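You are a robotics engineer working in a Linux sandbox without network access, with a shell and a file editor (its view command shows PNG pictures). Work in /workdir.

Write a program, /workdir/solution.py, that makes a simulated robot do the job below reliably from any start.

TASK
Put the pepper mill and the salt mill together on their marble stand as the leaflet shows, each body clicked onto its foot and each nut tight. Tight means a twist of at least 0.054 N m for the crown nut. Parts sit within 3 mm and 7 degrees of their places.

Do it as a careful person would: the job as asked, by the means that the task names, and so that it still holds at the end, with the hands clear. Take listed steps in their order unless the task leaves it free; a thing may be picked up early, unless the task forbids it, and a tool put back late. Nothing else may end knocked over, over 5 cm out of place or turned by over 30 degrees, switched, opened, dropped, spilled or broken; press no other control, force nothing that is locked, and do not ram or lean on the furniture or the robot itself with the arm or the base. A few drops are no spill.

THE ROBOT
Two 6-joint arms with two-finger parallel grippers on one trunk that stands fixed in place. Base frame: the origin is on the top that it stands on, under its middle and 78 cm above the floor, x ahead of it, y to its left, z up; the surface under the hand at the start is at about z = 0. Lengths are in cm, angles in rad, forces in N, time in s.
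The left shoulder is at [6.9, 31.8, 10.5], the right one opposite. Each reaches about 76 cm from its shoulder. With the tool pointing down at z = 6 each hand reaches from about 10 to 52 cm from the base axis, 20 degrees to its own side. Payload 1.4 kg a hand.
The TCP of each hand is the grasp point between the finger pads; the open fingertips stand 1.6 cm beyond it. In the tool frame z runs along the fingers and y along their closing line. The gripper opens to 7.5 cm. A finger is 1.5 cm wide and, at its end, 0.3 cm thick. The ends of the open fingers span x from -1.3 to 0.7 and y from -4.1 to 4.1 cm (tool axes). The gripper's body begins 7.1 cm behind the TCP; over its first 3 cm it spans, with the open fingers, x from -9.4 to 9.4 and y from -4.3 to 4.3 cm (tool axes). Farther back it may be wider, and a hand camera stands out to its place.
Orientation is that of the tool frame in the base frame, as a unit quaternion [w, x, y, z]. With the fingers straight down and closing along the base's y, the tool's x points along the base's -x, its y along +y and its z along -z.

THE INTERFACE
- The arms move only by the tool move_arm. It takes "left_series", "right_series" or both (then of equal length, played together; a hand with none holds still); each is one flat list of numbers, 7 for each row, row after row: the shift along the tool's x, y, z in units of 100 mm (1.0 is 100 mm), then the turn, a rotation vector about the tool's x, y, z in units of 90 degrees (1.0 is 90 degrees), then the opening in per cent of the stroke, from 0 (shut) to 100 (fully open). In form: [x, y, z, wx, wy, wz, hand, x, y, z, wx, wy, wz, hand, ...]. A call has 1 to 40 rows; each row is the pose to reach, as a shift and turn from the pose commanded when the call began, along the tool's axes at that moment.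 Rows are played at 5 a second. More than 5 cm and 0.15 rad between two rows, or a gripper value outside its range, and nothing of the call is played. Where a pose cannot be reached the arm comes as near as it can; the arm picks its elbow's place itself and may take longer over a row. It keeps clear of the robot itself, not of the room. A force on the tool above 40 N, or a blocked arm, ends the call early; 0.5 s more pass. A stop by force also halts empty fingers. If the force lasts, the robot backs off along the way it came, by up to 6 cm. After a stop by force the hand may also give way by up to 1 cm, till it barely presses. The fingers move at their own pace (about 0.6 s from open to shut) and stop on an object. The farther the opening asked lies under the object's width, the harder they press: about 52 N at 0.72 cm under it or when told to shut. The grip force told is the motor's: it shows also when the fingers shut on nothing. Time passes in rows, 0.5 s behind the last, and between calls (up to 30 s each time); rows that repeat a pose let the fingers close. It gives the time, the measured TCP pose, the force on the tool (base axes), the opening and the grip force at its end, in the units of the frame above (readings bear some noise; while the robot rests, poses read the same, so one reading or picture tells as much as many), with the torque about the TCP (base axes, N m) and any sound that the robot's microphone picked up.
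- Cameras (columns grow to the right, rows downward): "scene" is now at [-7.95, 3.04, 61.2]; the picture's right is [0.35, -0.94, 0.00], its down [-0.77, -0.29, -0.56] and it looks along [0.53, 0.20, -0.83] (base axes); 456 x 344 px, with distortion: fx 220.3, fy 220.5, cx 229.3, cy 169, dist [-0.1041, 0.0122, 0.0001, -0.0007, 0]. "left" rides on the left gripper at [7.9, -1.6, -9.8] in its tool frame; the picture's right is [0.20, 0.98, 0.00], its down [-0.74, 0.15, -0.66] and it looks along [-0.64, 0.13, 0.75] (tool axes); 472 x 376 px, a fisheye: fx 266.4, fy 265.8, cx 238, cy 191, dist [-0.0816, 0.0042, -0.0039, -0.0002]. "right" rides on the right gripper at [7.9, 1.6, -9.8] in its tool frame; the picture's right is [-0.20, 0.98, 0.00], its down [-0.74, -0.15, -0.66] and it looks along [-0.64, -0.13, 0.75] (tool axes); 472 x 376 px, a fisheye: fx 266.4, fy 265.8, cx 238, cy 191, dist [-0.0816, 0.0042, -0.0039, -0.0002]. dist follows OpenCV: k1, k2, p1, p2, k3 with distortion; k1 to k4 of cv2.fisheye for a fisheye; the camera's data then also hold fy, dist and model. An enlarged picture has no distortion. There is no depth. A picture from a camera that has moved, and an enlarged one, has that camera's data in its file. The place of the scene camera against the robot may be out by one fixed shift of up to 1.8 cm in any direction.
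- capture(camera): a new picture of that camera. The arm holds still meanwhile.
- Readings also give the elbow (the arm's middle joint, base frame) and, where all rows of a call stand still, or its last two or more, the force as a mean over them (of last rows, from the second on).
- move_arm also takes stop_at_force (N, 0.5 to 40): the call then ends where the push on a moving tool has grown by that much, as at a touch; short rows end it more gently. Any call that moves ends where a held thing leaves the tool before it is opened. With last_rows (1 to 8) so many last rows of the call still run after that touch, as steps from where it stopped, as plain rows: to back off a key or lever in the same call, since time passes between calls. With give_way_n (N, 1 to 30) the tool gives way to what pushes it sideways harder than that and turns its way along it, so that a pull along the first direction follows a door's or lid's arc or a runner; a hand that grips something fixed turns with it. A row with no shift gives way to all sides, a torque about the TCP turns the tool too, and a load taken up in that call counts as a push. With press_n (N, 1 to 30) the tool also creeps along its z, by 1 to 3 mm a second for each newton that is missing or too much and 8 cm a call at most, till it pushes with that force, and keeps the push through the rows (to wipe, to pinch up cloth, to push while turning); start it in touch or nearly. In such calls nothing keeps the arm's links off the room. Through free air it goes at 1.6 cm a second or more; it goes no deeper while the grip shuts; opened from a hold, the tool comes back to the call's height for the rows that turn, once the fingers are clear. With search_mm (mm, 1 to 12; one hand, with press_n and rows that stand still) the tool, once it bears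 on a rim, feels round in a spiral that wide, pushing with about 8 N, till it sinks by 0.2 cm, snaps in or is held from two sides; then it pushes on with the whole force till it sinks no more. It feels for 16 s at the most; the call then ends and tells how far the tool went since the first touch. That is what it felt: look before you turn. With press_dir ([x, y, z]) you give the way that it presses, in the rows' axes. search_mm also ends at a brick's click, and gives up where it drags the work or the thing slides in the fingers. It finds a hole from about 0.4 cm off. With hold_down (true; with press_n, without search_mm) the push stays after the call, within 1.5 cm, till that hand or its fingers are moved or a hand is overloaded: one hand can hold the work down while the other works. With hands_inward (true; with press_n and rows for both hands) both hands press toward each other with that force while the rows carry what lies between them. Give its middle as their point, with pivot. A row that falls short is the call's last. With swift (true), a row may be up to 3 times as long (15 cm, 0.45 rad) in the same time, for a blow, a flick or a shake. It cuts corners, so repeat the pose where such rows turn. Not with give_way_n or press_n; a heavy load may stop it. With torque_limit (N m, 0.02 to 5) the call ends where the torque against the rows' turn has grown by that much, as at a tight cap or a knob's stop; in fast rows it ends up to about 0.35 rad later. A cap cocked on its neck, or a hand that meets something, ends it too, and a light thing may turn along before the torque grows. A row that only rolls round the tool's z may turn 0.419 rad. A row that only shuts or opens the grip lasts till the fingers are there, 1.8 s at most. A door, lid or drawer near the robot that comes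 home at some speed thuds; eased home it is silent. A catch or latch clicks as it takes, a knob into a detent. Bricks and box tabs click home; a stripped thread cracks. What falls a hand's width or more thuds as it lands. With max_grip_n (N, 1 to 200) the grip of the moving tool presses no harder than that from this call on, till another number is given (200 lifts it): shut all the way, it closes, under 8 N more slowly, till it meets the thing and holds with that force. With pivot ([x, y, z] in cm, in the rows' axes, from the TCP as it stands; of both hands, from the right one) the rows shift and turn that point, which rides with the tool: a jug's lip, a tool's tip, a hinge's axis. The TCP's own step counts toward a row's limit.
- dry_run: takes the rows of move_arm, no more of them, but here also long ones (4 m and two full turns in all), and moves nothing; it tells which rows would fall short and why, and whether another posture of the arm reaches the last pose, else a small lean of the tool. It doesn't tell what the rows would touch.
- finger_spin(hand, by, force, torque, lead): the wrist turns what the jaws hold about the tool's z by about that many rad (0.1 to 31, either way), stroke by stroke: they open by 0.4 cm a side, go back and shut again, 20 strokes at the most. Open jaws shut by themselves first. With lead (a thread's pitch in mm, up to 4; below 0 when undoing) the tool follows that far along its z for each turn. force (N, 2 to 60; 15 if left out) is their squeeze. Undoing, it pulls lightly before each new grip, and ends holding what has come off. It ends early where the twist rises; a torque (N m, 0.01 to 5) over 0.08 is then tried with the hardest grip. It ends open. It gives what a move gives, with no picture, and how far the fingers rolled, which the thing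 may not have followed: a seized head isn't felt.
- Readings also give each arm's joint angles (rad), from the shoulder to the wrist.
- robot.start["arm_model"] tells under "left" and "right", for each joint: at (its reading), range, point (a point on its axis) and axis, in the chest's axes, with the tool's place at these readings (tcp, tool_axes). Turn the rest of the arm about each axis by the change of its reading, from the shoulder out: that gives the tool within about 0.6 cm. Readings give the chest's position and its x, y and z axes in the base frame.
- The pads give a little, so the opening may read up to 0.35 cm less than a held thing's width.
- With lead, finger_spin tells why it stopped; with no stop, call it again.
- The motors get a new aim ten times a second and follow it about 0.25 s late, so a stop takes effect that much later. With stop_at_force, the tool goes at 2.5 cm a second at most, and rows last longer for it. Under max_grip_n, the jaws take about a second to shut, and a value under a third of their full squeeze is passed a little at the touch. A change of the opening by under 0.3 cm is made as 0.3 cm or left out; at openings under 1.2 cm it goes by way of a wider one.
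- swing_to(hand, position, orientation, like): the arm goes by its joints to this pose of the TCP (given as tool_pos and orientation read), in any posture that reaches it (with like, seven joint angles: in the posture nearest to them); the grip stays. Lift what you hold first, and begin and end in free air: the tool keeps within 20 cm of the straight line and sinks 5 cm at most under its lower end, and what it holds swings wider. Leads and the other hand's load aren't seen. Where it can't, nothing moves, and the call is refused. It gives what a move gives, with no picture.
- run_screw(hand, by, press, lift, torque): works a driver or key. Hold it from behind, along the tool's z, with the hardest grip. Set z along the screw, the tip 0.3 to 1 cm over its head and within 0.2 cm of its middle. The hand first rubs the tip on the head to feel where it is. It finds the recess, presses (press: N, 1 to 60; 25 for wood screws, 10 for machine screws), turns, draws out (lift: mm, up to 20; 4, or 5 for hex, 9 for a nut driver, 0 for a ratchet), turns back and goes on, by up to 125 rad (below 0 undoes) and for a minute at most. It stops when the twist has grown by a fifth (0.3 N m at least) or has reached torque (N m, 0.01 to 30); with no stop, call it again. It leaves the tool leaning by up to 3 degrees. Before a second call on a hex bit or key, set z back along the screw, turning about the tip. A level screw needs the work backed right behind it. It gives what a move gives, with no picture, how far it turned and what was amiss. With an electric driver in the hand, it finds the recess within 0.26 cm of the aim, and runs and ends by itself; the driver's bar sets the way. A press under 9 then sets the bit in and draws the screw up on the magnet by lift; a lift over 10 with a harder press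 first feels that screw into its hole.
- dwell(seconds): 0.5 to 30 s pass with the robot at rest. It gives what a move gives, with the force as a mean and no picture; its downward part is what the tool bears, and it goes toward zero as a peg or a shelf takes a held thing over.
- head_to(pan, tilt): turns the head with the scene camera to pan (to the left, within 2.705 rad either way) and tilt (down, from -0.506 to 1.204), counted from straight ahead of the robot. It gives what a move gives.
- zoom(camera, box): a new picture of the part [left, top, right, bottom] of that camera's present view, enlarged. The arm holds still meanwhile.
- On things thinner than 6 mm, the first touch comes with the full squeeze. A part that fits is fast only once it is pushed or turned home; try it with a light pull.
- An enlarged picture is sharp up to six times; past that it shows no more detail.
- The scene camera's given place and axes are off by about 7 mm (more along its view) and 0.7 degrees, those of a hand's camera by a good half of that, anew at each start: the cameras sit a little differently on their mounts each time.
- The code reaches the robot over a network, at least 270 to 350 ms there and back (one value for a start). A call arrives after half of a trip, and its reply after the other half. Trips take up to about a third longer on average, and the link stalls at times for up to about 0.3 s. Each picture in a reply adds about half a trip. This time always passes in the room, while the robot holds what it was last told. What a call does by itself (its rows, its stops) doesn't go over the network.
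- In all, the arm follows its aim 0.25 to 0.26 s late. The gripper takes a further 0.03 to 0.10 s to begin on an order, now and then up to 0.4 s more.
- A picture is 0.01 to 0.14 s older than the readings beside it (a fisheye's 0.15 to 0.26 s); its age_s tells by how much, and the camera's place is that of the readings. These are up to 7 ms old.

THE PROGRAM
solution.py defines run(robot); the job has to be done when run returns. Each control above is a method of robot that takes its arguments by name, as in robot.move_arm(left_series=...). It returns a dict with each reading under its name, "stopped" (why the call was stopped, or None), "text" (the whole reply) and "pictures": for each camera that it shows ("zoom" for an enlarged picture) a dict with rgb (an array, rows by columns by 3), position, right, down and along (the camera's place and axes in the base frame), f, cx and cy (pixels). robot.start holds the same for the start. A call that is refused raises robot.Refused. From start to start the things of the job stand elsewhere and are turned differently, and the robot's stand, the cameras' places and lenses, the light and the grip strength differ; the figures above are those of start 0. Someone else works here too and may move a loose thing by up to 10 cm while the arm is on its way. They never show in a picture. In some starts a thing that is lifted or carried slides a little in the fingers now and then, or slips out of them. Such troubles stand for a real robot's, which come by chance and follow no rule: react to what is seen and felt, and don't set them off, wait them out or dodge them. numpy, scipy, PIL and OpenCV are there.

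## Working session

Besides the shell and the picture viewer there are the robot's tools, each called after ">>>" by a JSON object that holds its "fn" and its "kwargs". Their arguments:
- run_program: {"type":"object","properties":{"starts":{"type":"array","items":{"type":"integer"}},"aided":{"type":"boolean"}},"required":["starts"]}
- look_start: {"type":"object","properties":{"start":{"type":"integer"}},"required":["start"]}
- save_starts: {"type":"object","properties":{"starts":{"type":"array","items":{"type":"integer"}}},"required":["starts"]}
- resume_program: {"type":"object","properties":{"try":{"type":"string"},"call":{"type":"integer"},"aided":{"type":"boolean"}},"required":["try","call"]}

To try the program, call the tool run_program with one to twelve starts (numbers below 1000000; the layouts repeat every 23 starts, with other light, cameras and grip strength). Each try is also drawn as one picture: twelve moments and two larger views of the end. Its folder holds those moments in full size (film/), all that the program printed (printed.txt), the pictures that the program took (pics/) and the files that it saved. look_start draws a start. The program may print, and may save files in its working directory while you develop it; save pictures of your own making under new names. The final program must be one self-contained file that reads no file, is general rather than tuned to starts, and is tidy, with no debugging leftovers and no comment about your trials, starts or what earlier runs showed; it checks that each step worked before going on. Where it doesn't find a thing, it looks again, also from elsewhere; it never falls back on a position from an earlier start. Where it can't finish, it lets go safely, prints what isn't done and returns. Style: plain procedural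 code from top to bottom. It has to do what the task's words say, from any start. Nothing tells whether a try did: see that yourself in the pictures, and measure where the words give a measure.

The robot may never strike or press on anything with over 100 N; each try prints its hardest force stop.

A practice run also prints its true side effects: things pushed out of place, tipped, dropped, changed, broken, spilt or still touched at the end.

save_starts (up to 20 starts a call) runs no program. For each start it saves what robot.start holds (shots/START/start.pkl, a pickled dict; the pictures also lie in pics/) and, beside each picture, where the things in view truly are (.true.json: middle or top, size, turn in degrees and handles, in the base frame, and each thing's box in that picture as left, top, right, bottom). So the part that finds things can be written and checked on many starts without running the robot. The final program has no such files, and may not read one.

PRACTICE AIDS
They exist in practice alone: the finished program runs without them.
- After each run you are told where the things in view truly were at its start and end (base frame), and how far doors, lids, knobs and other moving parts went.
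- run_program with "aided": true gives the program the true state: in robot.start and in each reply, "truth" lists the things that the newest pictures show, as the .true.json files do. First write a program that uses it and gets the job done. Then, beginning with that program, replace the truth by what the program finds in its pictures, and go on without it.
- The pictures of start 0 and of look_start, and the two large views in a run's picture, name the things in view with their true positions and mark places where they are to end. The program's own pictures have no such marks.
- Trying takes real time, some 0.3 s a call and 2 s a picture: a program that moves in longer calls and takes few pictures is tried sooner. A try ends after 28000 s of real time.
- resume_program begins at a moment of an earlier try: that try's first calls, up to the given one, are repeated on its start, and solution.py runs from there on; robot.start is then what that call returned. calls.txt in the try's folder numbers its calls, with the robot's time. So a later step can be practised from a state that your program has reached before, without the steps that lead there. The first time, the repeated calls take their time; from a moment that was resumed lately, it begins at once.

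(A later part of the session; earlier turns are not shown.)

>>> {"fn": "run_program", "kwargs": {"starts": [55,57,58,59,61,62,65,67,71,72,73,54], "aided": true}}

```text
start 55: the program ran to its end; ended at 970 s after 356 calls; force stops 0; side effects: none; picture: runs/027_start55/film.png
truly, at the start (base frame, cm): pepper mill foot middle [35.0, 51.2, 4.6], turned -90.0 degrees; silver cone shaft middle [44.5, 43.8, 10.6], turned -90.0 degrees; silver burr ring middle [26.0, 59.7, 4.9], turned -90.0 degrees; mill spring middle [28.5, 53.7, 5.0], turned -90.0 degrees; pepper mill head middle [43.5, 59.4, 5.3], turned -90.0 degrees; salt mill foot middle [26.5, 15.7, 4.6], turned -90.0 degrees; white cone shaft middle [35.7, 15.0, 10.6], turned -90.0 degrees; white burr ring middle [26.5, 24.7, 4.9], turned -90.0 degrees; mill spring middle [28.5, 48.2, 5.0], turned -90.0 degrees; salt mill head middle [35.0, 59.4, 5.3], turned -90.0 degrees; pepper mill body middle [43.5, 51.2, 7.7], turned -90.0 degrees; crown nut middle [23.3, 53.7, 4.4], turned -90.0 degrees; salt mill body middle [43.5, 15.0, 7.7], turned -90.0 degrees; crown nut middle [23.3, 48.2, 4.4], turned -90.0 degrees; potato piece middle [40.7, -33.4, 3.4], turned -87.0 degrees; potato piece middle [45.7, -33.1, 3.7], turned -82.0 degrees
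truly, at the end (base frame, cm): pepper mill foot middle [35.0, 51.2, 4.6], turned -90.0 degrees; silver cone shaft middle [44.5, 43.8, 10.6], turned -90.0 degrees; silver burr ring middle [26.0, 59.7, 4.9], turned -90.0 degrees; mill spring middle [39.5, 25.4, 8.9], turned -162.0 degrees; pepper mill head middle [43.5, 59.4, 5.3], turned -90.0 degrees; salt mill foot middle [39.5, 25.5, 6.6], turned -109.0 degrees; mill spring middle [33.7, 46.6, 4.2], turned -14.0 degrees; salt mill head middle [39.5, 25.6, 16.2], turned -163.0 degrees; pepper mill body middle [43.5, 51.2, 7.7], turned -90.0 degrees; crown nut middle [23.3, 53.7, 4.4], turned -90.0 degrees; salt mill body middle [39.5, 25.5, 11.0], turned -123.0 degrees; crown nut middle [39.5, 25.5, 18.6], turned -131.0 degrees; potato piece middle [40.7, -33.4, 3.4], turned -87.0 degrees; potato piece middle [45.7, -33.1, 3.7], turned -82.0 degrees; potato piece middle [43.9, -31.0, 2.3], turned -92.0 degrees; potato piece middle [42.2, -35.7, 2.9], turned -97.0 degrees
TOPPLED the salt ring; trying again
TOPPLED the salt spring; trying again
TOPPLED the salt body; trying again

start 57: the program ran to its end; ended at 1849 s after 633 calls; force stops 0; side effects: none; picture: runs/027_start57/film.png
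truly, at the start (base frame, cm): pepper mill foot middle [30.0, 51.2, 4.6], turned -90.0 degrees; silver cone shaft middle [39.5, 43.8, 10.6], turned -89.0 degrees; silver burr ring middle [21.0, 59.7, 4.9], turned -90.0 degrees; mill spring middle [23.5, 53.7, 5.0], turned -90.0 degrees; pepper mill head middle [38.5, 59.4, 5.3], turned -90.0 degrees; salt mill foot middle [21.5, 15.7, 4.6], turned -90.0 degrees; white cone shaft middle [30.7, 15.0, 10.6], turned -90.0 degrees; white burr ring middle [21.5, 24.7, 4.9], turned -90.0 degrees; mill spring middle [23.5, 48.2, 5.0], turned -90.0 degrees; salt mill head middle [30.0, 59.4, 5.3], turned -90.0 degrees; pepper mill body middle [38.5, 51.2, 7.7], turned -90.0 degrees; crown nut middle [18.3, 53.7, 4.4], turned -90.0 degrees; salt mill body middle [38.5, 15.0, 7.7], turned -90.0 degrees; crown nut middle [18.3, 48.2, 4.4], turned -90.0 degrees; small glass bowl middle [42.1, -21.6, 2.1], turned -90.0 degrees; butter wrapper middle [33.0, -21.1, 3.1], its own corners [[31.8, -19.0, 3.0], [30.9, -22.3, 3.1], [34.1, -23.2, 3.1], [35.0, -19.9, 3.0]], 100% lying open
truly, at the end (base frame, cm): pepper mill foot middle [34.4, 35.0, 6.6], turned -90.0 degrees; silver cone shaft middle [34.5, 35.0, 11.8], turned -90.0 degrees; silver burr ring middle [34.4, 35.0, 7.3], turned 118.0 degrees; mill spring middle [25.7, 57.0, 4.2], turned -169.0 degrees; pepper mill head middle [38.5, 59.4, 5.3], turned -90.0 degrees; salt mill foot middle [34.5, 25.4, 6.6], turned -114.0 degrees; white cone shaft middle [34.5, 25.4, 11.8], turned -91.0 degrees; white burr ring middle [21.5, 24.7, 4.9], turned -90.0 degrees; mill spring middle [34.4, 34.9, 8.9], turned -178.0 degrees; salt mill head middle [30.1, 59.4, 5.3], turned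 -90.0 degrees; pepper mill body middle [46.0, 53.4, 2.4], turned 174.0 degrees; crown nut middle [18.3, 53.7, 4.4], turned -90.0 degrees; salt mill body middle [38.5, 15.0, 7.7], turned -90.0 degrees; crown nut middle [18.3, 48.2, 4.4], turned -90.0 degrees; small glass bowl middle [42.1, -21.6, 2.1], turned -90.0 degrees; butter wrapper middle [33.0, -21.1, 3.1], its own corners [[31.8, -19.0, 3.0], [30.9, -22.3, 3.1], [34.1, -23.2, 3.1], [35.0, -19.9, 3.0]], 100% lying open
TOPPLED the salt shaft; trying again
the salt shaft is not where it was; trying again
the salt shaft is not where it was; trying again
the salt shaft is not where it was; trying again
the salt shaft is not where it was; trying again
the salt shaft is not where it was; trying again
FAILED the salt shaft could not be fitted
TOPPLED the pepper ring; trying again
the pepper ring is not where it was; trying again
TOPPLED the pepper spring; trying again
TOPPLED the pepper body; trying again
the pepper body was not found; trying again
the pepper body was not found; trying again
the pepper body was not found; trying again
the pepper body was not found; trying again
the pepper body was not found; trying again
FAILED the pepper body could not be fitted

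start 58: the program ran to its end; ended at 1701 s after 601 calls; force stops 0; side effects: none; picture: runs/027_start58/film.png
truly, at the start (base frame, cm): pepper mill foot middle [30.0, 51.2, 4.6], turned -90.0 degrees; silver cone shaft middle [39.5, 43.8, 10.6], turned -88.0 degrees; silver burr ring middle [21.0, 59.7, 4.9], turned -90.0 degrees; mill spring middle [23.5, 53.7, 5.0], turned -90.0 degrees; pepper mill head middle [38.5, 59.4, 5.3], turned -90.0 degrees; salt mill foot middle [21.5, 15.7, 4.6], turned -90.0 degrees; white cone shaft middle [30.7, 15.0, 10.6], turned -90.0 degrees; white burr ring middle [21.5, 24.7, 4.9], turned -90.0 degrees; mill spring middle [23.5, 48.2, 5.0], turned -90.0 degrees; salt mill head middle [30.0, 59.4, 5.3], turned -90.0 degrees; pepper mill body middle [38.5, 51.2, 7.7], turned -90.0 degrees; crown nut middle [18.3, 53.7, 4.4], turned -90.0 degrees; salt mill body middle [38.5, 15.0, 7.7], turned -90.0 degrees; crown nut middle [18.3, 48.2, 4.4], turned -90.0 degrees; butter wrapper middle [33.0, -21.1, 3.1], its own corners [[31.8, -19.0, 3.0], [30.9, -22.3, 3.1], [34.1, -23.2, 3.1], [35.0, -19.9, 3.0]], 100% lying open; small glass bowl middle [42.1, -21.6, 2.1], turned -90.0 degrees
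truly, at the end (base frame, cm): pepper mill foot middle [30.0, 51.2, 4.6], turned -90.0 degrees; silver cone shaft middle [39.5, 43.8, 10.6], turned -88.0 degrees; silver burr ring middle [21.0, 59.7, 4.9], turned -90.0 degrees; mill spring middle [34.5, 25.5, 8.9], turned 165.0 degrees; pepper mill head middle [38.5, 59.4, 5.3], turned -90.0 degrees; salt mill foot middle [34.5, 25.6, 6.6], turned -107.0 degrees; white burr ring middle [34.5, 25.5, 7.3], turned -166.0 degrees; mill spring middle [22.8, 52.1, 4.2], turned 20.0 degrees; salt mill head middle [34.5, 25.5, 16.2], turned -114.0 degrees; pepper mill body middle [38.5, 51.2, 7.7], turned -90.0 degrees; crown nut middle [34.5, 25.5, 18.6], turned 159.0 degrees; salt mill body middle [34.5, 25.5, 11.0], turned -114.0 degrees; crown nut middle [18.3, 48.2, 4.4], turned -90.0 degrees; butter wrapper middle [33.0, -21.1, 3.1], its own corners [[31.8, -19.0, 3.0], [30.9, -22.3, 3.1], [34.1, -23.2, 3.1], [35.0, -19.9, 3.0]], 100% lying open; small glass bowl middle [42.1, -21.6, 2.1], turned -90.0 degrees; small glass bowl middle [33.1, -20.9, 2.1], turned -90.0 degrees
TOPPLED the salt ring; trying again
TOPPLED the salt spring; trying again
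there is no room to grip the salt spring; trying again
TOPPLED the salt body; trying again
TOPPLED the salt nut; trying again
the salt nut is not where it was; trying again
there is no room to grip the salt nut; trying again
the salt nut is not where it was; trying again

start 59: the program ran to its end; ended at 2513 s after 832 calls; force stops 0; side effects: none; picture: runs/027_start59/film.png
truly, at the start (base frame, cm): pepper mill foot middle [35.0, 46.2, 4.6], turned -90.0 degrees; silver cone shaft middle [44.5, 40.3, 10.7], turned -90.0 degrees; silver burr ring middle [26.0, 54.7, 4.9], turned -90.0 degrees; mill spring middle [28.5, 48.7, 5.0], turned -90.0 degrees; pepper mill head middle [43.5, 54.4, 5.3], turned -90.0 degrees; salt mill foot middle [26.5, 10.7, 4.6], turned -90.0 degrees; white cone shaft middle [35.7, 10.0, 10.6], turned -90.0 degrees; white burr ring middle [26.5, 19.7, 4.9], turned -90.0 degrees; mill spring middle [28.5, 43.2, 5.0], turned -90.0 degrees; salt mill head middle [35.0, 54.4, 5.3], turned -90.0 degrees; pepper mill body middle [43.5, 46.2, 7.7], turned -90.0 degrees; crown nut middle [23.3, 48.7, 4.4], turned -90.0 degrees; salt mill body middle [43.5, 10.0, 7.7], turned -90.0 degrees; crown nut middle [23.3, 43.2, 4.4], turned -90.0 degrees; butter wrapper middle [38.0, -26.1, 3.1], its own corners [[36.8, -24.0, 3.0], [35.9, -27.3, 3.1], [39.1, -28.2, 3.1], [40.0, -24.9, 3.0]], 100% lying open; small glass bowl middle [38.1, -25.9, 2.1], turned -90.0 degrees
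truly, at the end (base frame, cm): pepper mill foot middle [39.7, 30.0, 6.6], turned -114.0 degrees; silver cone shaft middle [34.2, 31.3, 6.4], turned -106.0 degrees; silver burr ring middle [26.0, 54.7, 4.9], turned -90.0 degrees; mill spring middle [28.5, 48.7, 5.0], turned -90.0 degrees; pepper mill head middle [43.5, 54.4, 5.3], turned -90.0 degrees; salt mill foot middle [39.6, 20.6, 6.6], turned -116.0 degrees; mill spring middle [30.5, 40.6, 4.2], turned -10.0 degrees; salt mill head middle [39.6, 20.5, 16.2], turned -18.0 degrees; pepper mill body middle [43.5, 46.2, 7.7], turned -90.0 degrees; crown nut middle [23.3, 48.7, 4.4], turned -90.0 degrees; salt mill body middle [39.6, 20.6, 11.0], turned -116.0 degrees; crown nut middle [39.5, 20.5, 18.6], turned 107.0 degrees; butter wrapper middle [38.0, -26.1, 3.1], its own corners [[36.8, -24.0, 3.0], [35.9, -27.3, 3.1], [39.1, -28.2, 3.1], [40.0, -24.9, 3.0]], 100% lying open; small glass bowl middle [38.1, -25.9, 2.1], turned -90.0 degrees; butter piece middle [38.0, -26.3, 1.8]; potato piece middle [43.9, -36.0, 2.3], turned -92.0 degrees
the pepper shaft was not gripped; trying again
TOPPLED the pepper shaft; trying again
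the pepper shaft is not where it was; trying again
the pepper shaft is not where it was; trying again
the pepper shaft is not where it was; trying again
the pepper shaft is not where it was; trying again
FAILED the pepper shaft could not be fitted
TOPPLED the salt ring; trying again
TOPPLED the salt spring; trying again
the salt spring is not where it was; trying again
the salt spring is not where it was; trying again
the salt spring is not where it was; trying again
the salt spring is not where it was; trying again
the salt spring is not where it was; trying again
FAILED the salt spring could not be fitted
TOPPLED the salt body; trying again
TOPPLED the salt nut; trying again
the salt nut is not where it was; trying again

start 61: the program ran to its end; ended at 1762 s after 628 calls; force stops 0; side effects: none; picture: runs/027_start61/film.png
truly, at the start (base frame, cm): pepper mill foot middle [30.0, 46.2, 4.6], turned -90.0 degrees; silver cone shaft middle [39.5, 40.6, 10.7], turned -87.0 degrees; silver burr ring middle [21.0, 54.7, 4.9], turned -90.0 degrees; mill spring middle [23.5, 48.7, 5.0], turned -90.0 degrees; pepper mill head middle [38.5, 54.4, 5.3], turned -90.0 degrees; salt mill foot middle [21.5, 10.7, 4.6], turned -90.0 degrees; white cone shaft middle [30.7, 10.0, 10.6], turned -90.0 degrees; white burr ring middle [21.5, 19.7, 4.9], turned -90.0 degrees; mill spring middle [23.5, 43.2, 5.0], turned -90.0 degrees; salt mill head middle [30.0, 54.4, 5.3], turned -90.0 degrees; pepper mill body middle [38.5, 46.2, 7.7], turned -90.0 degrees; crown nut middle [18.3, 48.7, 4.4], turned -90.0 degrees; salt mill body middle [38.5, 10.0, 7.7], turned -90.0 degrees; crown nut middle [18.3, 43.2, 4.4], turned -90.0 degrees; pepper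 mill head middle [50.8, -29.0, 16.0], turned to -0.0 degrees (shut 0.0, open 360.0); small glass bowl middle [42.1, -26.6, 2.1], turned -90.0 degrees
truly, at the end (base frame, cm): pepper mill foot middle [34.5, 30.0, 6.6], turned -102.0 degrees; silver cone shaft middle [34.5, 30.0, 11.8], turned -179.0 degrees; silver burr ring middle [34.5, 30.0, 7.3], turned 140.0 degrees; mill spring middle [34.6, 30.0, 8.9], turned -167.0 degrees; pepper mill head middle [38.5, 54.4, 5.3], turned -90.0 degrees; salt mill foot middle [34.5, 20.5, 6.6], turned -128.0 degrees; white cone shaft middle [34.5, 20.4, 11.8], turned -90.0 degrees; white burr ring middle [21.5, 19.7, 4.9], turned -90.0 degrees; mill spring middle [21.4, 43.2, 4.2], turned -164.0 degrees; salt mill head middle [30.0, 54.4, 5.3], turned -90.0 degrees; pepper mill body middle [22.7, 36.6, 6.0], turned -171.0 degrees; crown nut middle [18.3, 48.7, 4.4], turned -90.0 degrees; salt mill body middle [38.5, 10.0, 7.7], turned -90.0 degrees; crown nut middle [18.3, 43.2, 4.4], turned -90.0 degrees; pepper mill head middle [50.8, -29.0, 16.0], turned to -0.0 degrees (shut 0.0, open 360.0); small glass bowl middle [42.1, -26.6, 2.1], turned -90.0 degrees
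truly, parts that move: pepper mill head turns from 0 (shut) to 360 (open) degrees: -0 at the start, -0 to -0 on the way, -0 at the end
TOPPLED the salt shaft; trying again
the salt shaft is not where it was; trying again
the salt shaft is not where it was; trying again
the salt shaft is not where it was; trying again
there is no room to grip the salt shaft; trying again
the salt shaft is not where it was; trying again
FAILED the salt shaft could not be fitted
TOPPLED the pepper spring; trying again
TOPPLED the pepper body; trying again
the pepper body was not found; trying again
the arm was stopped: stopped in row 3 (left hand): the arm was blocked; the commanded pose is now the measured one; trying again
the pepper body was not found; trying again
the pepper body was not found; trying again
the pepper body was not found; trying again
FAILED the pepper body could not be fitted

start 62: the program ran to its end; ended at 2127 s after 755 calls; force stops 0; side effects: none; picture: runs/027_start62/film.png
truly, at the start (base frame, cm): pepper mill foot middle [35.0, 51.2, 4.6], turned -90.0 degrees; silver cone shaft middle [44.5, 43.8, 10.6], turned -88.0 degrees; silver burr ring middle [26.0, 59.7, 4.9], turned -90.0 degrees; mill spring middle [28.5, 53.7, 5.0], turned -90.0 degrees; pepper mill head middle [43.5, 59.4, 5.3], turned -90.0 degrees; salt mill foot middle [26.5, 15.7, 4.6], turned -90.0 degrees; white cone shaft middle [35.7, 15.0, 10.6], turned -90.0 degrees; white burr ring middle [26.5, 24.7, 4.9], turned -90.0 degrees; mill spring middle [28.5, 48.2, 5.0], turned -90.0 degrees; salt mill head middle [35.0, 59.4, 5.3], turned -90.0 degrees; pepper mill body middle [43.5, 51.2, 7.7], turned -90.0 degrees; crown nut middle [23.3, 53.7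, 4.4], turned -90.0 degrees; salt mill body middle [43.5, 15.0, 7.7], turned -90.0 degrees; crown nut middle [23.3, 48.2, 4.4], turned -90.0 degrees; potato piece middle [40.7, -33.4, 3.4], turned -87.0 degrees; potato piece middle [45.7, -33.1, 3.7], turned -82.0 degrees
truly, at the end (base frame, cm): pepper mill foot middle [39.5, 35.0, 6.6], turned -115.0 degrees; silver cone shaft middle [39.5, 35.0, 11.8], turned -90.0 degrees; silver burr ring middle [26.0, 59.7, 4.9], turned -90.0 degrees; pepper mill head middle [43.5, 59.4, 5.3], turned -90.0 degrees; salt mill foot middle [39.5, 25.4, 6.6], turned -119.0 degrees; white cone shaft middle [39.5, 25.4, 11.8], turned -94.0 degrees; white burr ring middle [39.5, 25.4, 7.3], turned -133.0 degrees; mill spring middle [23.2, 45.9, 4.2], turned -129.0 degrees; salt mill head middle [39.5, 25.5, 16.2], turned -120.0 degrees; pepper mill body middle [35.3, 48.7, 7.7], turned -91.0 degrees; crown nut middle [23.3, 53.7, 4.4], turned -90.0 degrees; salt mill body middle [39.5, 25.4, 11.0], turned -120.0 degrees; crown nut middle [39.5, 25.5, 18.6], turned -160.0 degrees; potato piece middle [40.7, -33.4, 3.4], turned -87.0 degrees; potato piece middle [45.7, -33.1, 3.7], turned -82.0 degrees; potato piece middle [43.9, -31.0, 2.3], turned -92.0 degrees
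TOPPLED the pepper shaft; trying again
the pepper shaft is not where it was; trying again
the pepper shaft is not where it was; trying again
the pepper shaft is not where it was; trying again
the pepper shaft is not where it was; trying again
the pepper shaft is not where it was; trying again
FAILED the pepper shaft could not be fitted
TOPPLED the salt ring; trying again
TOPPLED the salt spring; trying again
TOPPLED the salt body; trying again
the salt nut was not gripped; trying again
TOPPLED the salt nut; trying again
the salt nut is not where it was; trying again
the salt nut is not where it was; trying again

start 65: the program ran to its end; ended at 2399 s after 797 calls; force stops 0; side effects: none; picture: runs/027_start65/film.png
truly, at the start (base frame, cm): pepper mill foot middle [30.0, 46.2, 4.6], turned -90.0 degrees; silver cone shaft middle [39.5, 38.8, 10.6], turned -90.0 degrees; silver burr ring middle [21.0, 54.7, 4.9], turned -90.0 degrees; mill spring middle [23.5, 48.7, 5.0], turned -90.0 degrees; pepper mill head middle [38.5, 54.4, 5.3], turned -90.0 degrees; salt mill foot middle [21.5, 10.7, 4.6], turned -90.0 degrees; white cone shaft middle [30.7, 10.0, 10.6], turned -90.0 degrees; white burr ring middle [21.5, 19.7, 4.9], turned -90.0 degrees; mill spring middle [23.5, 43.2, 5.0], turned -90.0 degrees; salt mill head middle [30.0, 54.4, 5.3], turned -90.0 degrees; pepper mill body middle [38.5, 46.4, 7.7], turned -86.0 degrees; crown nut middle [18.3, 48.7, 4.4], turned -90.0 degrees; salt mill body middle [38.5, 10.0, 7.7], turned -90.0 degrees; crown nut middle [18.3, 43.2, 4.4], turned -90.0 degrees; small glass bowl middle [42.1, -26.6, 2.1], turned -90.0 degrees; pepper mill head middle [50.8, -29.0, 16.0], turned to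 0.0 degrees (shut 0.0, open 360.0)
truly, at the end (base frame, cm): pepper mill foot middle [34.6, 30.0, 6.6], turned -110.0 degrees; silver cone shaft middle [32.8, 24.4, 7.1], turned 130.0 degrees; silver burr ring middle [21.0, 54.7, 4.9], turned -90.0 degrees; mill spring middle [23.5, 48.7, 5.0], turned -90.0 degrees; pepper mill head middle [38.5, 54.4, 5.3], turned -90.0 degrees; salt mill foot middle [34.5, 20.4, 6.6], turned -123.0 degrees; white cone shaft middle [34.5, 20.4, 11.8], turned -90.0 degrees; mill spring middle [21.8, 32.5, 4.2], turned -9.0 degrees; salt mill head middle [34.5, 20.4, 16.2], turned -129.0 degrees; pepper mill body middle [38.5, 46.4, 7.7], turned -86.0 degrees; crown nut middle [18.3, 48.7, 4.4], turned -90.0 degrees; salt mill body middle [34.5, 20.4, 11.0], turned -118.0 degrees; crown nut middle [22.2, 44.2, 4.4], turned -129.0 degrees; small glass bowl middle [42.1, -26.6, 2.1], turned -90.0 degrees; pepper mill head middle [50.8, -29.0, 16.0], turned to 0.0 degrees (shut 0.0, open 360.0); butter wrapper middle [33.0, -26.1, 3.1], its own corners [[31.8, -24.0, 3.0], [30.9, -27.3, 3.1], [34.1, -28.2, 3.1], [35.0, -24.9, 3.0]], 100% lying open
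truly, parts that move: pepper mill head turns from 0 (shut) to 360 (open) degrees: 0 at the start, 0 to 0 on the way, 0 at the end
TOPPLED the pepper shaft; trying again
the pepper shaft is not where it was; trying again
the pepper shaft is not where it was; trying again
the pepper shaft is not where it was; trying again
the pepper shaft is not where it was; trying again
the pepper shaft is not where it was; trying again
FAILED the pepper shaft could not be fitted
TOPPLED the salt ring; trying again
TOPPLED the salt spring; trying again
the salt spring is not where it was; trying again
a pose is out of reach; trying again
the salt spring is not where it was; trying again
a pose is out of reach; trying again
a pose is out of reach; trying again
FAILED the salt spring could not be fitted
TOPPLED the salt body; trying again
TOPPLED the salt nut; trying again
the salt nut is not where it was; trying again
a pose is out of reach; trying again
a pose is out of reach; trying again
a pose is out of reach; trying again
a pose is out of reach; trying again
FAILED the salt nut could not be fitted

start 67: the program ran to its end; ended at 1556 s after 563 calls; force stops 0; side effects: none; picture: runs/027_start67/film.png
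truly, at the start (base frame, cm): pepper mill foot middle [30.0, 41.2, 4.6], turned -90.0 degrees; silver cone shaft middle [39.5, 33.8, 10.6], turned -90.0 degrees; silver burr ring middle [21.0, 49.7, 4.9], turned -90.0 degrees; mill spring middle [23.5, 43.7, 5.0], turned -90.0 degrees; pepper mill head middle [38.5, 49.4, 5.3], turned -90.0 degrees; salt mill foot middle [21.5, 5.7, 4.6], turned -90.0 degrees; white cone shaft middle [30.7, 5.0, 10.6], turned -90.0 degrees; white burr ring middle [21.5, 14.7, 4.9], turned -90.0 degrees; mill spring middle [23.5, 38.2, 5.0], turned -90.0 degrees; salt mill head middle [30.0, 49.4, 5.3], turned -90.0 degrees; pepper mill body middle [38.5, 41.2, 7.7], turned -90.0 degrees; crown nut middle [18.3, 43.7, 4.4], turned -90.0 degrees; salt mill body middle [38.5, 5.0, 7.7], turned -90.0 degrees; crown nut middle [18.3, 38.2, 4.4], turned -90.0 degrees; tub lid middle [40.6, -14.4, 5.2], turned -104.0 degrees; small glass bowl middle [42.3, -22.7, 2.1], turned -90.0 degrees
truly, at the end (base frame, cm): pepper mill foot middle [30.0, 41.2, 4.6], turned -90.0 degrees; silver cone shaft middle [39.5, 33.8, 10.6], turned -90.0 degrees; silver burr ring middle [21.0, 49.7, 4.9], turned -90.0 degrees; mill spring middle [23.5, 43.7, 5.0], turned -90.0 degrees; pepper mill head middle [38.5, 49.4, 5.3], turned -90.0 degrees; salt mill foot middle [34.4, 15.4, 6.6], turned -34.0 degrees; mill spring middle [22.3, 39.6, 4.2], turned 4.0 degrees; salt mill head middle [34.4, 15.5, 16.2], turned -130.0 degrees; pepper mill body middle [38.5, 41.2, 7.7], turned -90.0 degrees; crown nut middle [18.3, 43.7, 4.4], turned -90.0 degrees; salt mill body middle [34.4, 15.4, 11.0], turned -126.0 degrees; crown nut middle [18.3, 38.2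, 4.4], turned -90.0 degrees; tub lid middle [40.6, -14.4, 5.2], turned -104.0 degrees; small glass bowl middle [42.3, -22.7, 2.1], turned -90.0 degrees; cream cheese dollop middle [42.3, -22.7, 1.1]; small glass bowl middle [33.3, -21.9, 2.1], turned -90.0 degrees
TOPPLED the salt ring; trying again
the salt ring is not where it was; trying again
TOPPLED the salt spring; trying again
there is no room to grip the salt spring; trying again
a pose is out of reach; trying again
a pose is out of reach; trying again
a pose is out of reach; trying again
a pose is out of reach; trying again
FAILED the salt spring could not be fitted
TOPPLED the salt body; trying again
the salt nut is not where it was; trying again
the salt nut is not where it was; trying again
a pose is out of reach; trying again
there is no room to grip the salt nut; trying again
there is no room to grip the salt nut; trying again
there is no room to grip the salt nut; trying again
FAILED the salt nut could not be fitted

start 71: the program ran to its end; ended at 2446 s after 881 calls; force stops 0; side effects: none; picture: runs/027_start71/film.png
truly, at the start (base frame, cm): pepper mill foot middle [30.0, 56.2, 4.6], turned -90.0 degrees; silver cone shaft middle [39.5, 48.8, 10.6], turned -90.0 degrees; silver burr ring middle [21.0, 64.7, 4.9], turned -90.0 degrees; pepper mill head middle [38.5, 64.4, 5.3], turned -90.0 degrees; salt mill foot middle [21.5, 20.7, 4.6], turned -90.0 degrees; white cone shaft middle [30.7, 20.0, 10.6], turned -90.0 degrees; white burr ring middle [21.5, 29.7, 4.9], turned -90.0 degrees; mill spring middle [23.5, 53.2, 5.0], turned -90.0 degrees; salt mill head middle [30.0, 64.4, 5.3], turned -90.0 degrees; pepper mill body middle [38.5, 56.2, 7.7], turned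 -90.0 degrees; crown nut middle [18.3, 58.7, 4.4], turned -90.0 degrees; salt mill body middle [38.5, 20.0, 7.7], turned -90.0 degrees; crown nut middle [18.3, 53.2, 4.4], turned -90.0 degrees; potato piece middle [40.7, -28.1, 3.7], turned -82.0 degrees; potato piece middle [41.1, -32.0, 3.9], turned -90.0 degrees; potato piece middle [38.3, -32.7, 3.3], turned -90.0 degrees
truly, at the end (base frame, cm): pepper mill foot middle [34.5, 39.9, 6.6], turned -108.0 degrees; silver cone shaft middle [24.4, 53.9, 4.3], turned -39.0 degrees; pepper mill head middle [38.5, 64.4, 5.3], turned -90.0 degrees; salt mill foot middle [34.5, 30.5, 6.6], turned -27.0 degrees; white cone shaft middle [34.5, 30.5, 11.8], turned -96.0 degrees; white burr ring middle [34.5, 30.5, 7.3], turned -98.0 degrees; mill spring middle [22.1, 52.6, 4.2], turned 23.0 degrees; salt mill head middle [34.5, 30.6, 16.2], turned -111.0 degrees; pepper mill body middle [38.5, 56.2, 7.7], turned -90.0 degrees; crown nut middle [34.5, 30.6, 18.6], turned 164.0 degrees; salt mill body middle [34.5, 30.5, 11.0], turned -113.0 degrees; crown nut middle [18.3, 53.2, 4.4], turned -90.0 degrees; potato piece middle [40.7, -28.1, 3.7], turned -82.0 degrees; potato piece middle [41.1, -32.0, 3.9], turned -90.0 degrees; potato piece middle [38.3, -32.7, 3.3], turned -90.0 degrees; wooden bowl middle [36.8, -32.9, 4.2], turned -90.0 degrees
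TOPPLED the pepper shaft; trying again
the pepper shaft is not where it was; trying again
the pepper shaft was not gripped; trying again
the pepper shaft is not where it was; trying again
the pepper shaft was not gripped; trying again
the pepper shaft was not gripped; trying again
FAILED the pepper shaft could not be fitted
TOPPLED the salt ring; trying again
the salt spring is not where it was; trying again
TOPPLED the salt spring; trying again
the hand does not come to the salt spring; trying again
there is no room to grip the salt spring; trying again
the salt spring is not where it was; trying again
the salt spring or its mill is not seen where it should be; trying again
FAILED the salt spring could not be fitted
TOPPLED the salt body; trying again
TOPPLED the salt nut; trying again
the salt nut is not where it was; trying again
the salt nut is not where it was; trying again

start 72: the program ran to its end; ended at 1209 s after 405 calls; force stops 0; side effects: none; picture: runs/027_start72/film.png
truly, at the start (base frame, cm): pepper mill foot middle [35.0, 51.2, 4.6], turned -90.0 degrees; silver cone shaft middle [44.5, 43.8, 10.6], turned -90.0 degrees; silver burr ring middle [26.0, 59.7, 4.9], turned -90.0 degrees; mill spring middle [28.5, 53.7, 5.0], turned -90.0 degrees; pepper mill head middle [43.5, 59.4, 5.3], turned -90.0 degrees; salt mill foot middle [26.5, 15.7, 4.6], turned -90.0 degrees; white cone shaft middle [35.7, 15.0, 10.6], turned -90.0 degrees; white burr ring middle [26.5, 24.7, 4.9], turned -90.0 degrees; mill spring middle [28.5, 48.2, 5.0], turned -90.0 degrees; salt mill head middle [35.0, 59.4, 5.3], turned -90.0 degrees; pepper mill body middle [43.5, 51.2, 7.7], turned -90.0 degrees; crown nut middle [23.3, 53.7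, 4.4], turned -90.0 degrees; salt mill body middle [43.5, 15.0, 7.7], turned -90.0 degrees; crown nut middle [23.3, 48.2, 4.4], turned -90.0 degrees; potato piece middle [40.7, -33.4, 3.4], turned -87.0 degrees; potato piece middle [45.7, -33.1, 3.7], turned -82.0 degrees
truly, at the end (base frame, cm): pepper mill foot middle [35.0, 51.2, 4.6], turned -90.0 degrees; silver cone shaft middle [44.5, 43.8, 10.6], turned -90.0 degrees; silver burr ring middle [26.0, 59.7, 4.9], turned -90.0 degrees; pepper mill head middle [43.5, 59.4, 5.3], turned -90.0 degrees; salt mill foot middle [39.4, 25.4, 6.6], turned -109.0 degrees; white cone shaft middle [39.5, 25.4, 11.8], turned -90.0 degrees; white burr ring middle [39.4, 25.4, 7.3], turned -30.0 degrees; mill spring middle [32.1, 45.7, 4.2], turned -15.0 degrees; salt mill head middle [35.0, 59.4, 5.3], turned -90.0 degrees; pepper mill body middle [43.5, 51.2, 7.7], turned -90.0 degrees; crown nut middle [23.3, 53.7, 4.4], turned -90.0 degrees; salt mill body middle [39.0, 20.5, 8.3], turned -145.0 degrees; crown nut middle [23.3, 48.2, 4.4], turned -90.0 degrees; potato piece middle [40.7, -33.4, 3.4], turned -87.0 degrees; potato piece middle [45.7, -33.1, 3.7], turned -82.0 degrees; potato piece middle [43.9, -31.0, 2.3], turned -92.0 degrees
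TOPPLED the salt ring; trying again
the salt ring is not where it was; trying again
TOPPLED the salt spring; trying again
TOPPLED the salt body; trying again
the salt body is not where it was; trying again
the salt body was not found; trying again
the salt body was not found; trying again
the salt body was not found; trying again
the salt body is not where it was; trying again
FAILED the salt body could not be fitted

start 73: the program ran to its end; ended at 1631 s after 592 calls; force stops 0; side effects: none; picture: runs/027_start73/film.png
truly, at the start (base frame, cm): pepper mill foot middle [35.0, 51.2, 4.6], turned -90.0 degrees; silver cone shaft middle [44.5, 43.8, 10.6], turned -90.0 degrees; silver burr ring middle [26.0, 59.7, 4.9], turned -90.0 degrees; mill spring middle [28.5, 53.7, 5.0], turned -90.0 degrees; pepper mill head middle [43.5, 59.4, 5.3], turned -90.0 degrees; salt mill foot middle [26.5, 15.7, 4.6], turned -90.0 degrees; white cone shaft middle [35.7, 15.0, 10.6], turned -90.0 degrees; white burr ring middle [26.5, 24.7, 4.9], turned -90.0 degrees; mill spring middle [28.5, 48.2, 5.0], turned -90.0 degrees; salt mill head middle [35.0, 59.4, 5.3], turned -90.0 degrees; pepper mill body middle [43.5, 51.2, 7.7], turned -90.0 degrees; crown nut middle [23.3, 53.7, 4.4], turned -90.0 degrees; salt mill body middle [43.5, 15.0, 7.7], turned -90.0 degrees; crown nut middle [23.3, 48.2, 4.4], turned -90.0 degrees; potato piece middle [40.7, -33.4, 3.4], turned -87.0 degrees; potato piece middle [45.7, -33.1, 3.7], turned -82.0 degrees
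truly, at the end (base frame, cm): pepper mill foot middle [39.5, 35.1, 6.6], turned -112.0 degrees; silver cone shaft middle [39.5, 35.0, 11.8], turned -90.0 degrees; silver burr ring middle [39.5, 35.0, 7.3], turned -72.0 degrees; mill spring middle [28.5, 53.6, 5.0], turned -88.0 degrees; pepper mill head middle [43.5, 60.5, 5.3], turned -89.0 degrees; salt mill foot middle [39.5, 25.5, 6.6], turned -107.0 degrees; white cone shaft middle [39.5, 25.4, 11.8], turned -87.0 degrees; white burr ring middle [26.5, 24.7, 4.9], turned -90.0 degrees; mill spring middle [39.6, 35.0, 8.9], turned -151.0 degrees; salt mill head middle [35.0, 59.4, 5.3], turned -90.0 degrees; pepper mill body middle [28.2, 34.0, 6.1], turned 5.0 degrees; crown nut middle [23.3, 53.7, 4.4], turned -90.0 degrees; salt mill body middle [43.5, 15.0, 7.7], turned -90.0 degrees; crown nut middle [23.3, 48.2, 4.4], turned -90.0 degrees; potato piece middle [40.7, -33.4, 3.4], turned -87.0 degrees; potato piece middle [45.7, -33.1, 3.7], turned -82.0 degrees
TOPPLED the salt shaft; trying again
the salt shaft is not where it was; trying again
there is no room to grip the salt shaft; trying again
the salt shaft was not found; trying again
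the salt shaft is not where it was; trying again
the salt shaft is not where it was; trying again
FAILED the salt shaft could not be fitted
TOPPLED the pepper ring; trying again
TOPPLED the pepper body; trying again
the pepper body was not found; trying again
the arm was stopped: stopped in row 4 (left hand): the arm was blocked; the commanded pose is now the measured one; trying again
the arm was stopped: stopped in row 4 (left hand): the arm was blocked; the commanded pose is now the measured one; trying again
the arm was stopped: stopped in row 4 (left hand): the arm was blocked; the commanded pose is now the measured one; trying again
the arm was stopped: stopped in row 4 (left hand): the arm was blocked; the commanded pose is now the measured one; trying again
FAILED the pepper body could not be fitted

start 54: the program ran to its end; ended at 1813 s after 605 calls; force stops 0; side effects: none; picture: runs/027_start54/film.png
truly, at the start (base frame, cm): pepper mill foot middle [35.0, 41.2, 4.6], turned -90.0 degrees; silver cone shaft middle [44.5, 33.8, 10.6], turned -90.0 degrees; silver burr ring middle [26.0, 49.7, 4.9], turned -90.0 degrees; mill spring middle [28.5, 43.7, 5.0], turned -90.0 degrees; pepper mill head middle [43.5, 49.4, 5.3], turned -90.0 degrees; salt mill foot middle [26.5, 5.7, 4.6], turned -90.0 degrees; white cone shaft middle [35.7, 5.0, 10.6], turned -90.0 degrees; white burr ring middle [26.5, 14.7, 4.9], turned -90.0 degrees; mill spring middle [28.5, 38.2, 5.0], turned -90.0 degrees; salt mill head middle [35.0, 49.4, 5.3], turned -90.0 degrees; pepper mill body middle [43.5, 41.2, 7.7], turned -90.0 degrees; crown nut middle [23.3, 43.7, 4.4], turned -90.0 degrees; salt mill body middle [43.5, 5.0, 7.7], turned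 -90.0 degrees; crown nut middle [23.3, 38.2, 4.4], turned -90.0 degrees; butter wrapper middle [38.0, -31.1, 3.1], its own corners [[36.8, -29.0, 3.0], [35.9, -32.3, 3.1], [39.1, -33.2, 3.1], [40.0, -29.9, 3.0]], 100% lying open; small glass bowl middle [38.1, -30.9, 2.1], turned -90.0 degrees
truly, at the end (base frame, cm): pepper mill foot middle [35.0, 41.2, 4.6], turned -90.0 degrees; silver cone shaft middle [44.5, 33.8, 10.6], turned -90.0 degrees; silver burr ring middle [26.0, 49.7, 4.9], turned -90.0 degrees; mill spring middle [28.5, 43.7, 5.0], turned -90.0 degrees; pepper mill head middle [43.5, 49.4, 5.3], turned -90.0 degrees; salt mill foot middle [39.6, 15.5, 6.6], turned -129.0 degrees; white burr ring middle [39.6, 15.5, 7.3], turned -88.0 degrees; mill spring middle [31.4, 33.8, 4.2], turned -18.0 degrees; salt mill head middle [39.6, 15.5, 16.2], turned -40.0 degrees; pepper mill body middle [43.5, 41.2, 7.7], turned -90.0 degrees; crown nut middle [23.3, 43.7, 4.4], turned -90.0 degrees; salt mill body middle [39.6, 15.5, 11.0], turned -135.0 degrees; crown nut middle [39.5, 15.4, 18.6], turned 121.0 degrees; butter wrapper middle [38.0, -31.1, 3.1], its own corners [[36.8, -29.0, 3.0], [35.9, -32.3, 3.1], [39.1, -33.2, 3.1], [40.0, -29.9, 3.0]], 100% lying open; small glass bowl middle [38.1, -30.9, 2.1], turned -90.0 degrees; butter piece middle [38.0, -31.3, 1.8]
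TOPPLED the salt ring; trying again
the salt ring is not where it was; trying again
TOPPLED the salt spring; trying again
there is no room to grip the salt spring; trying again
the hand does not come to the salt spring; trying again
the salt spring is not where it was; trying again
the salt spring is not where it was; trying again
the salt spring is not where it was; trying again
FAILED the salt spring could not be fitted
TOPPLED the salt body; trying again
TOPPLED the salt nut; trying again
the salt nut is not where it was; trying again
```

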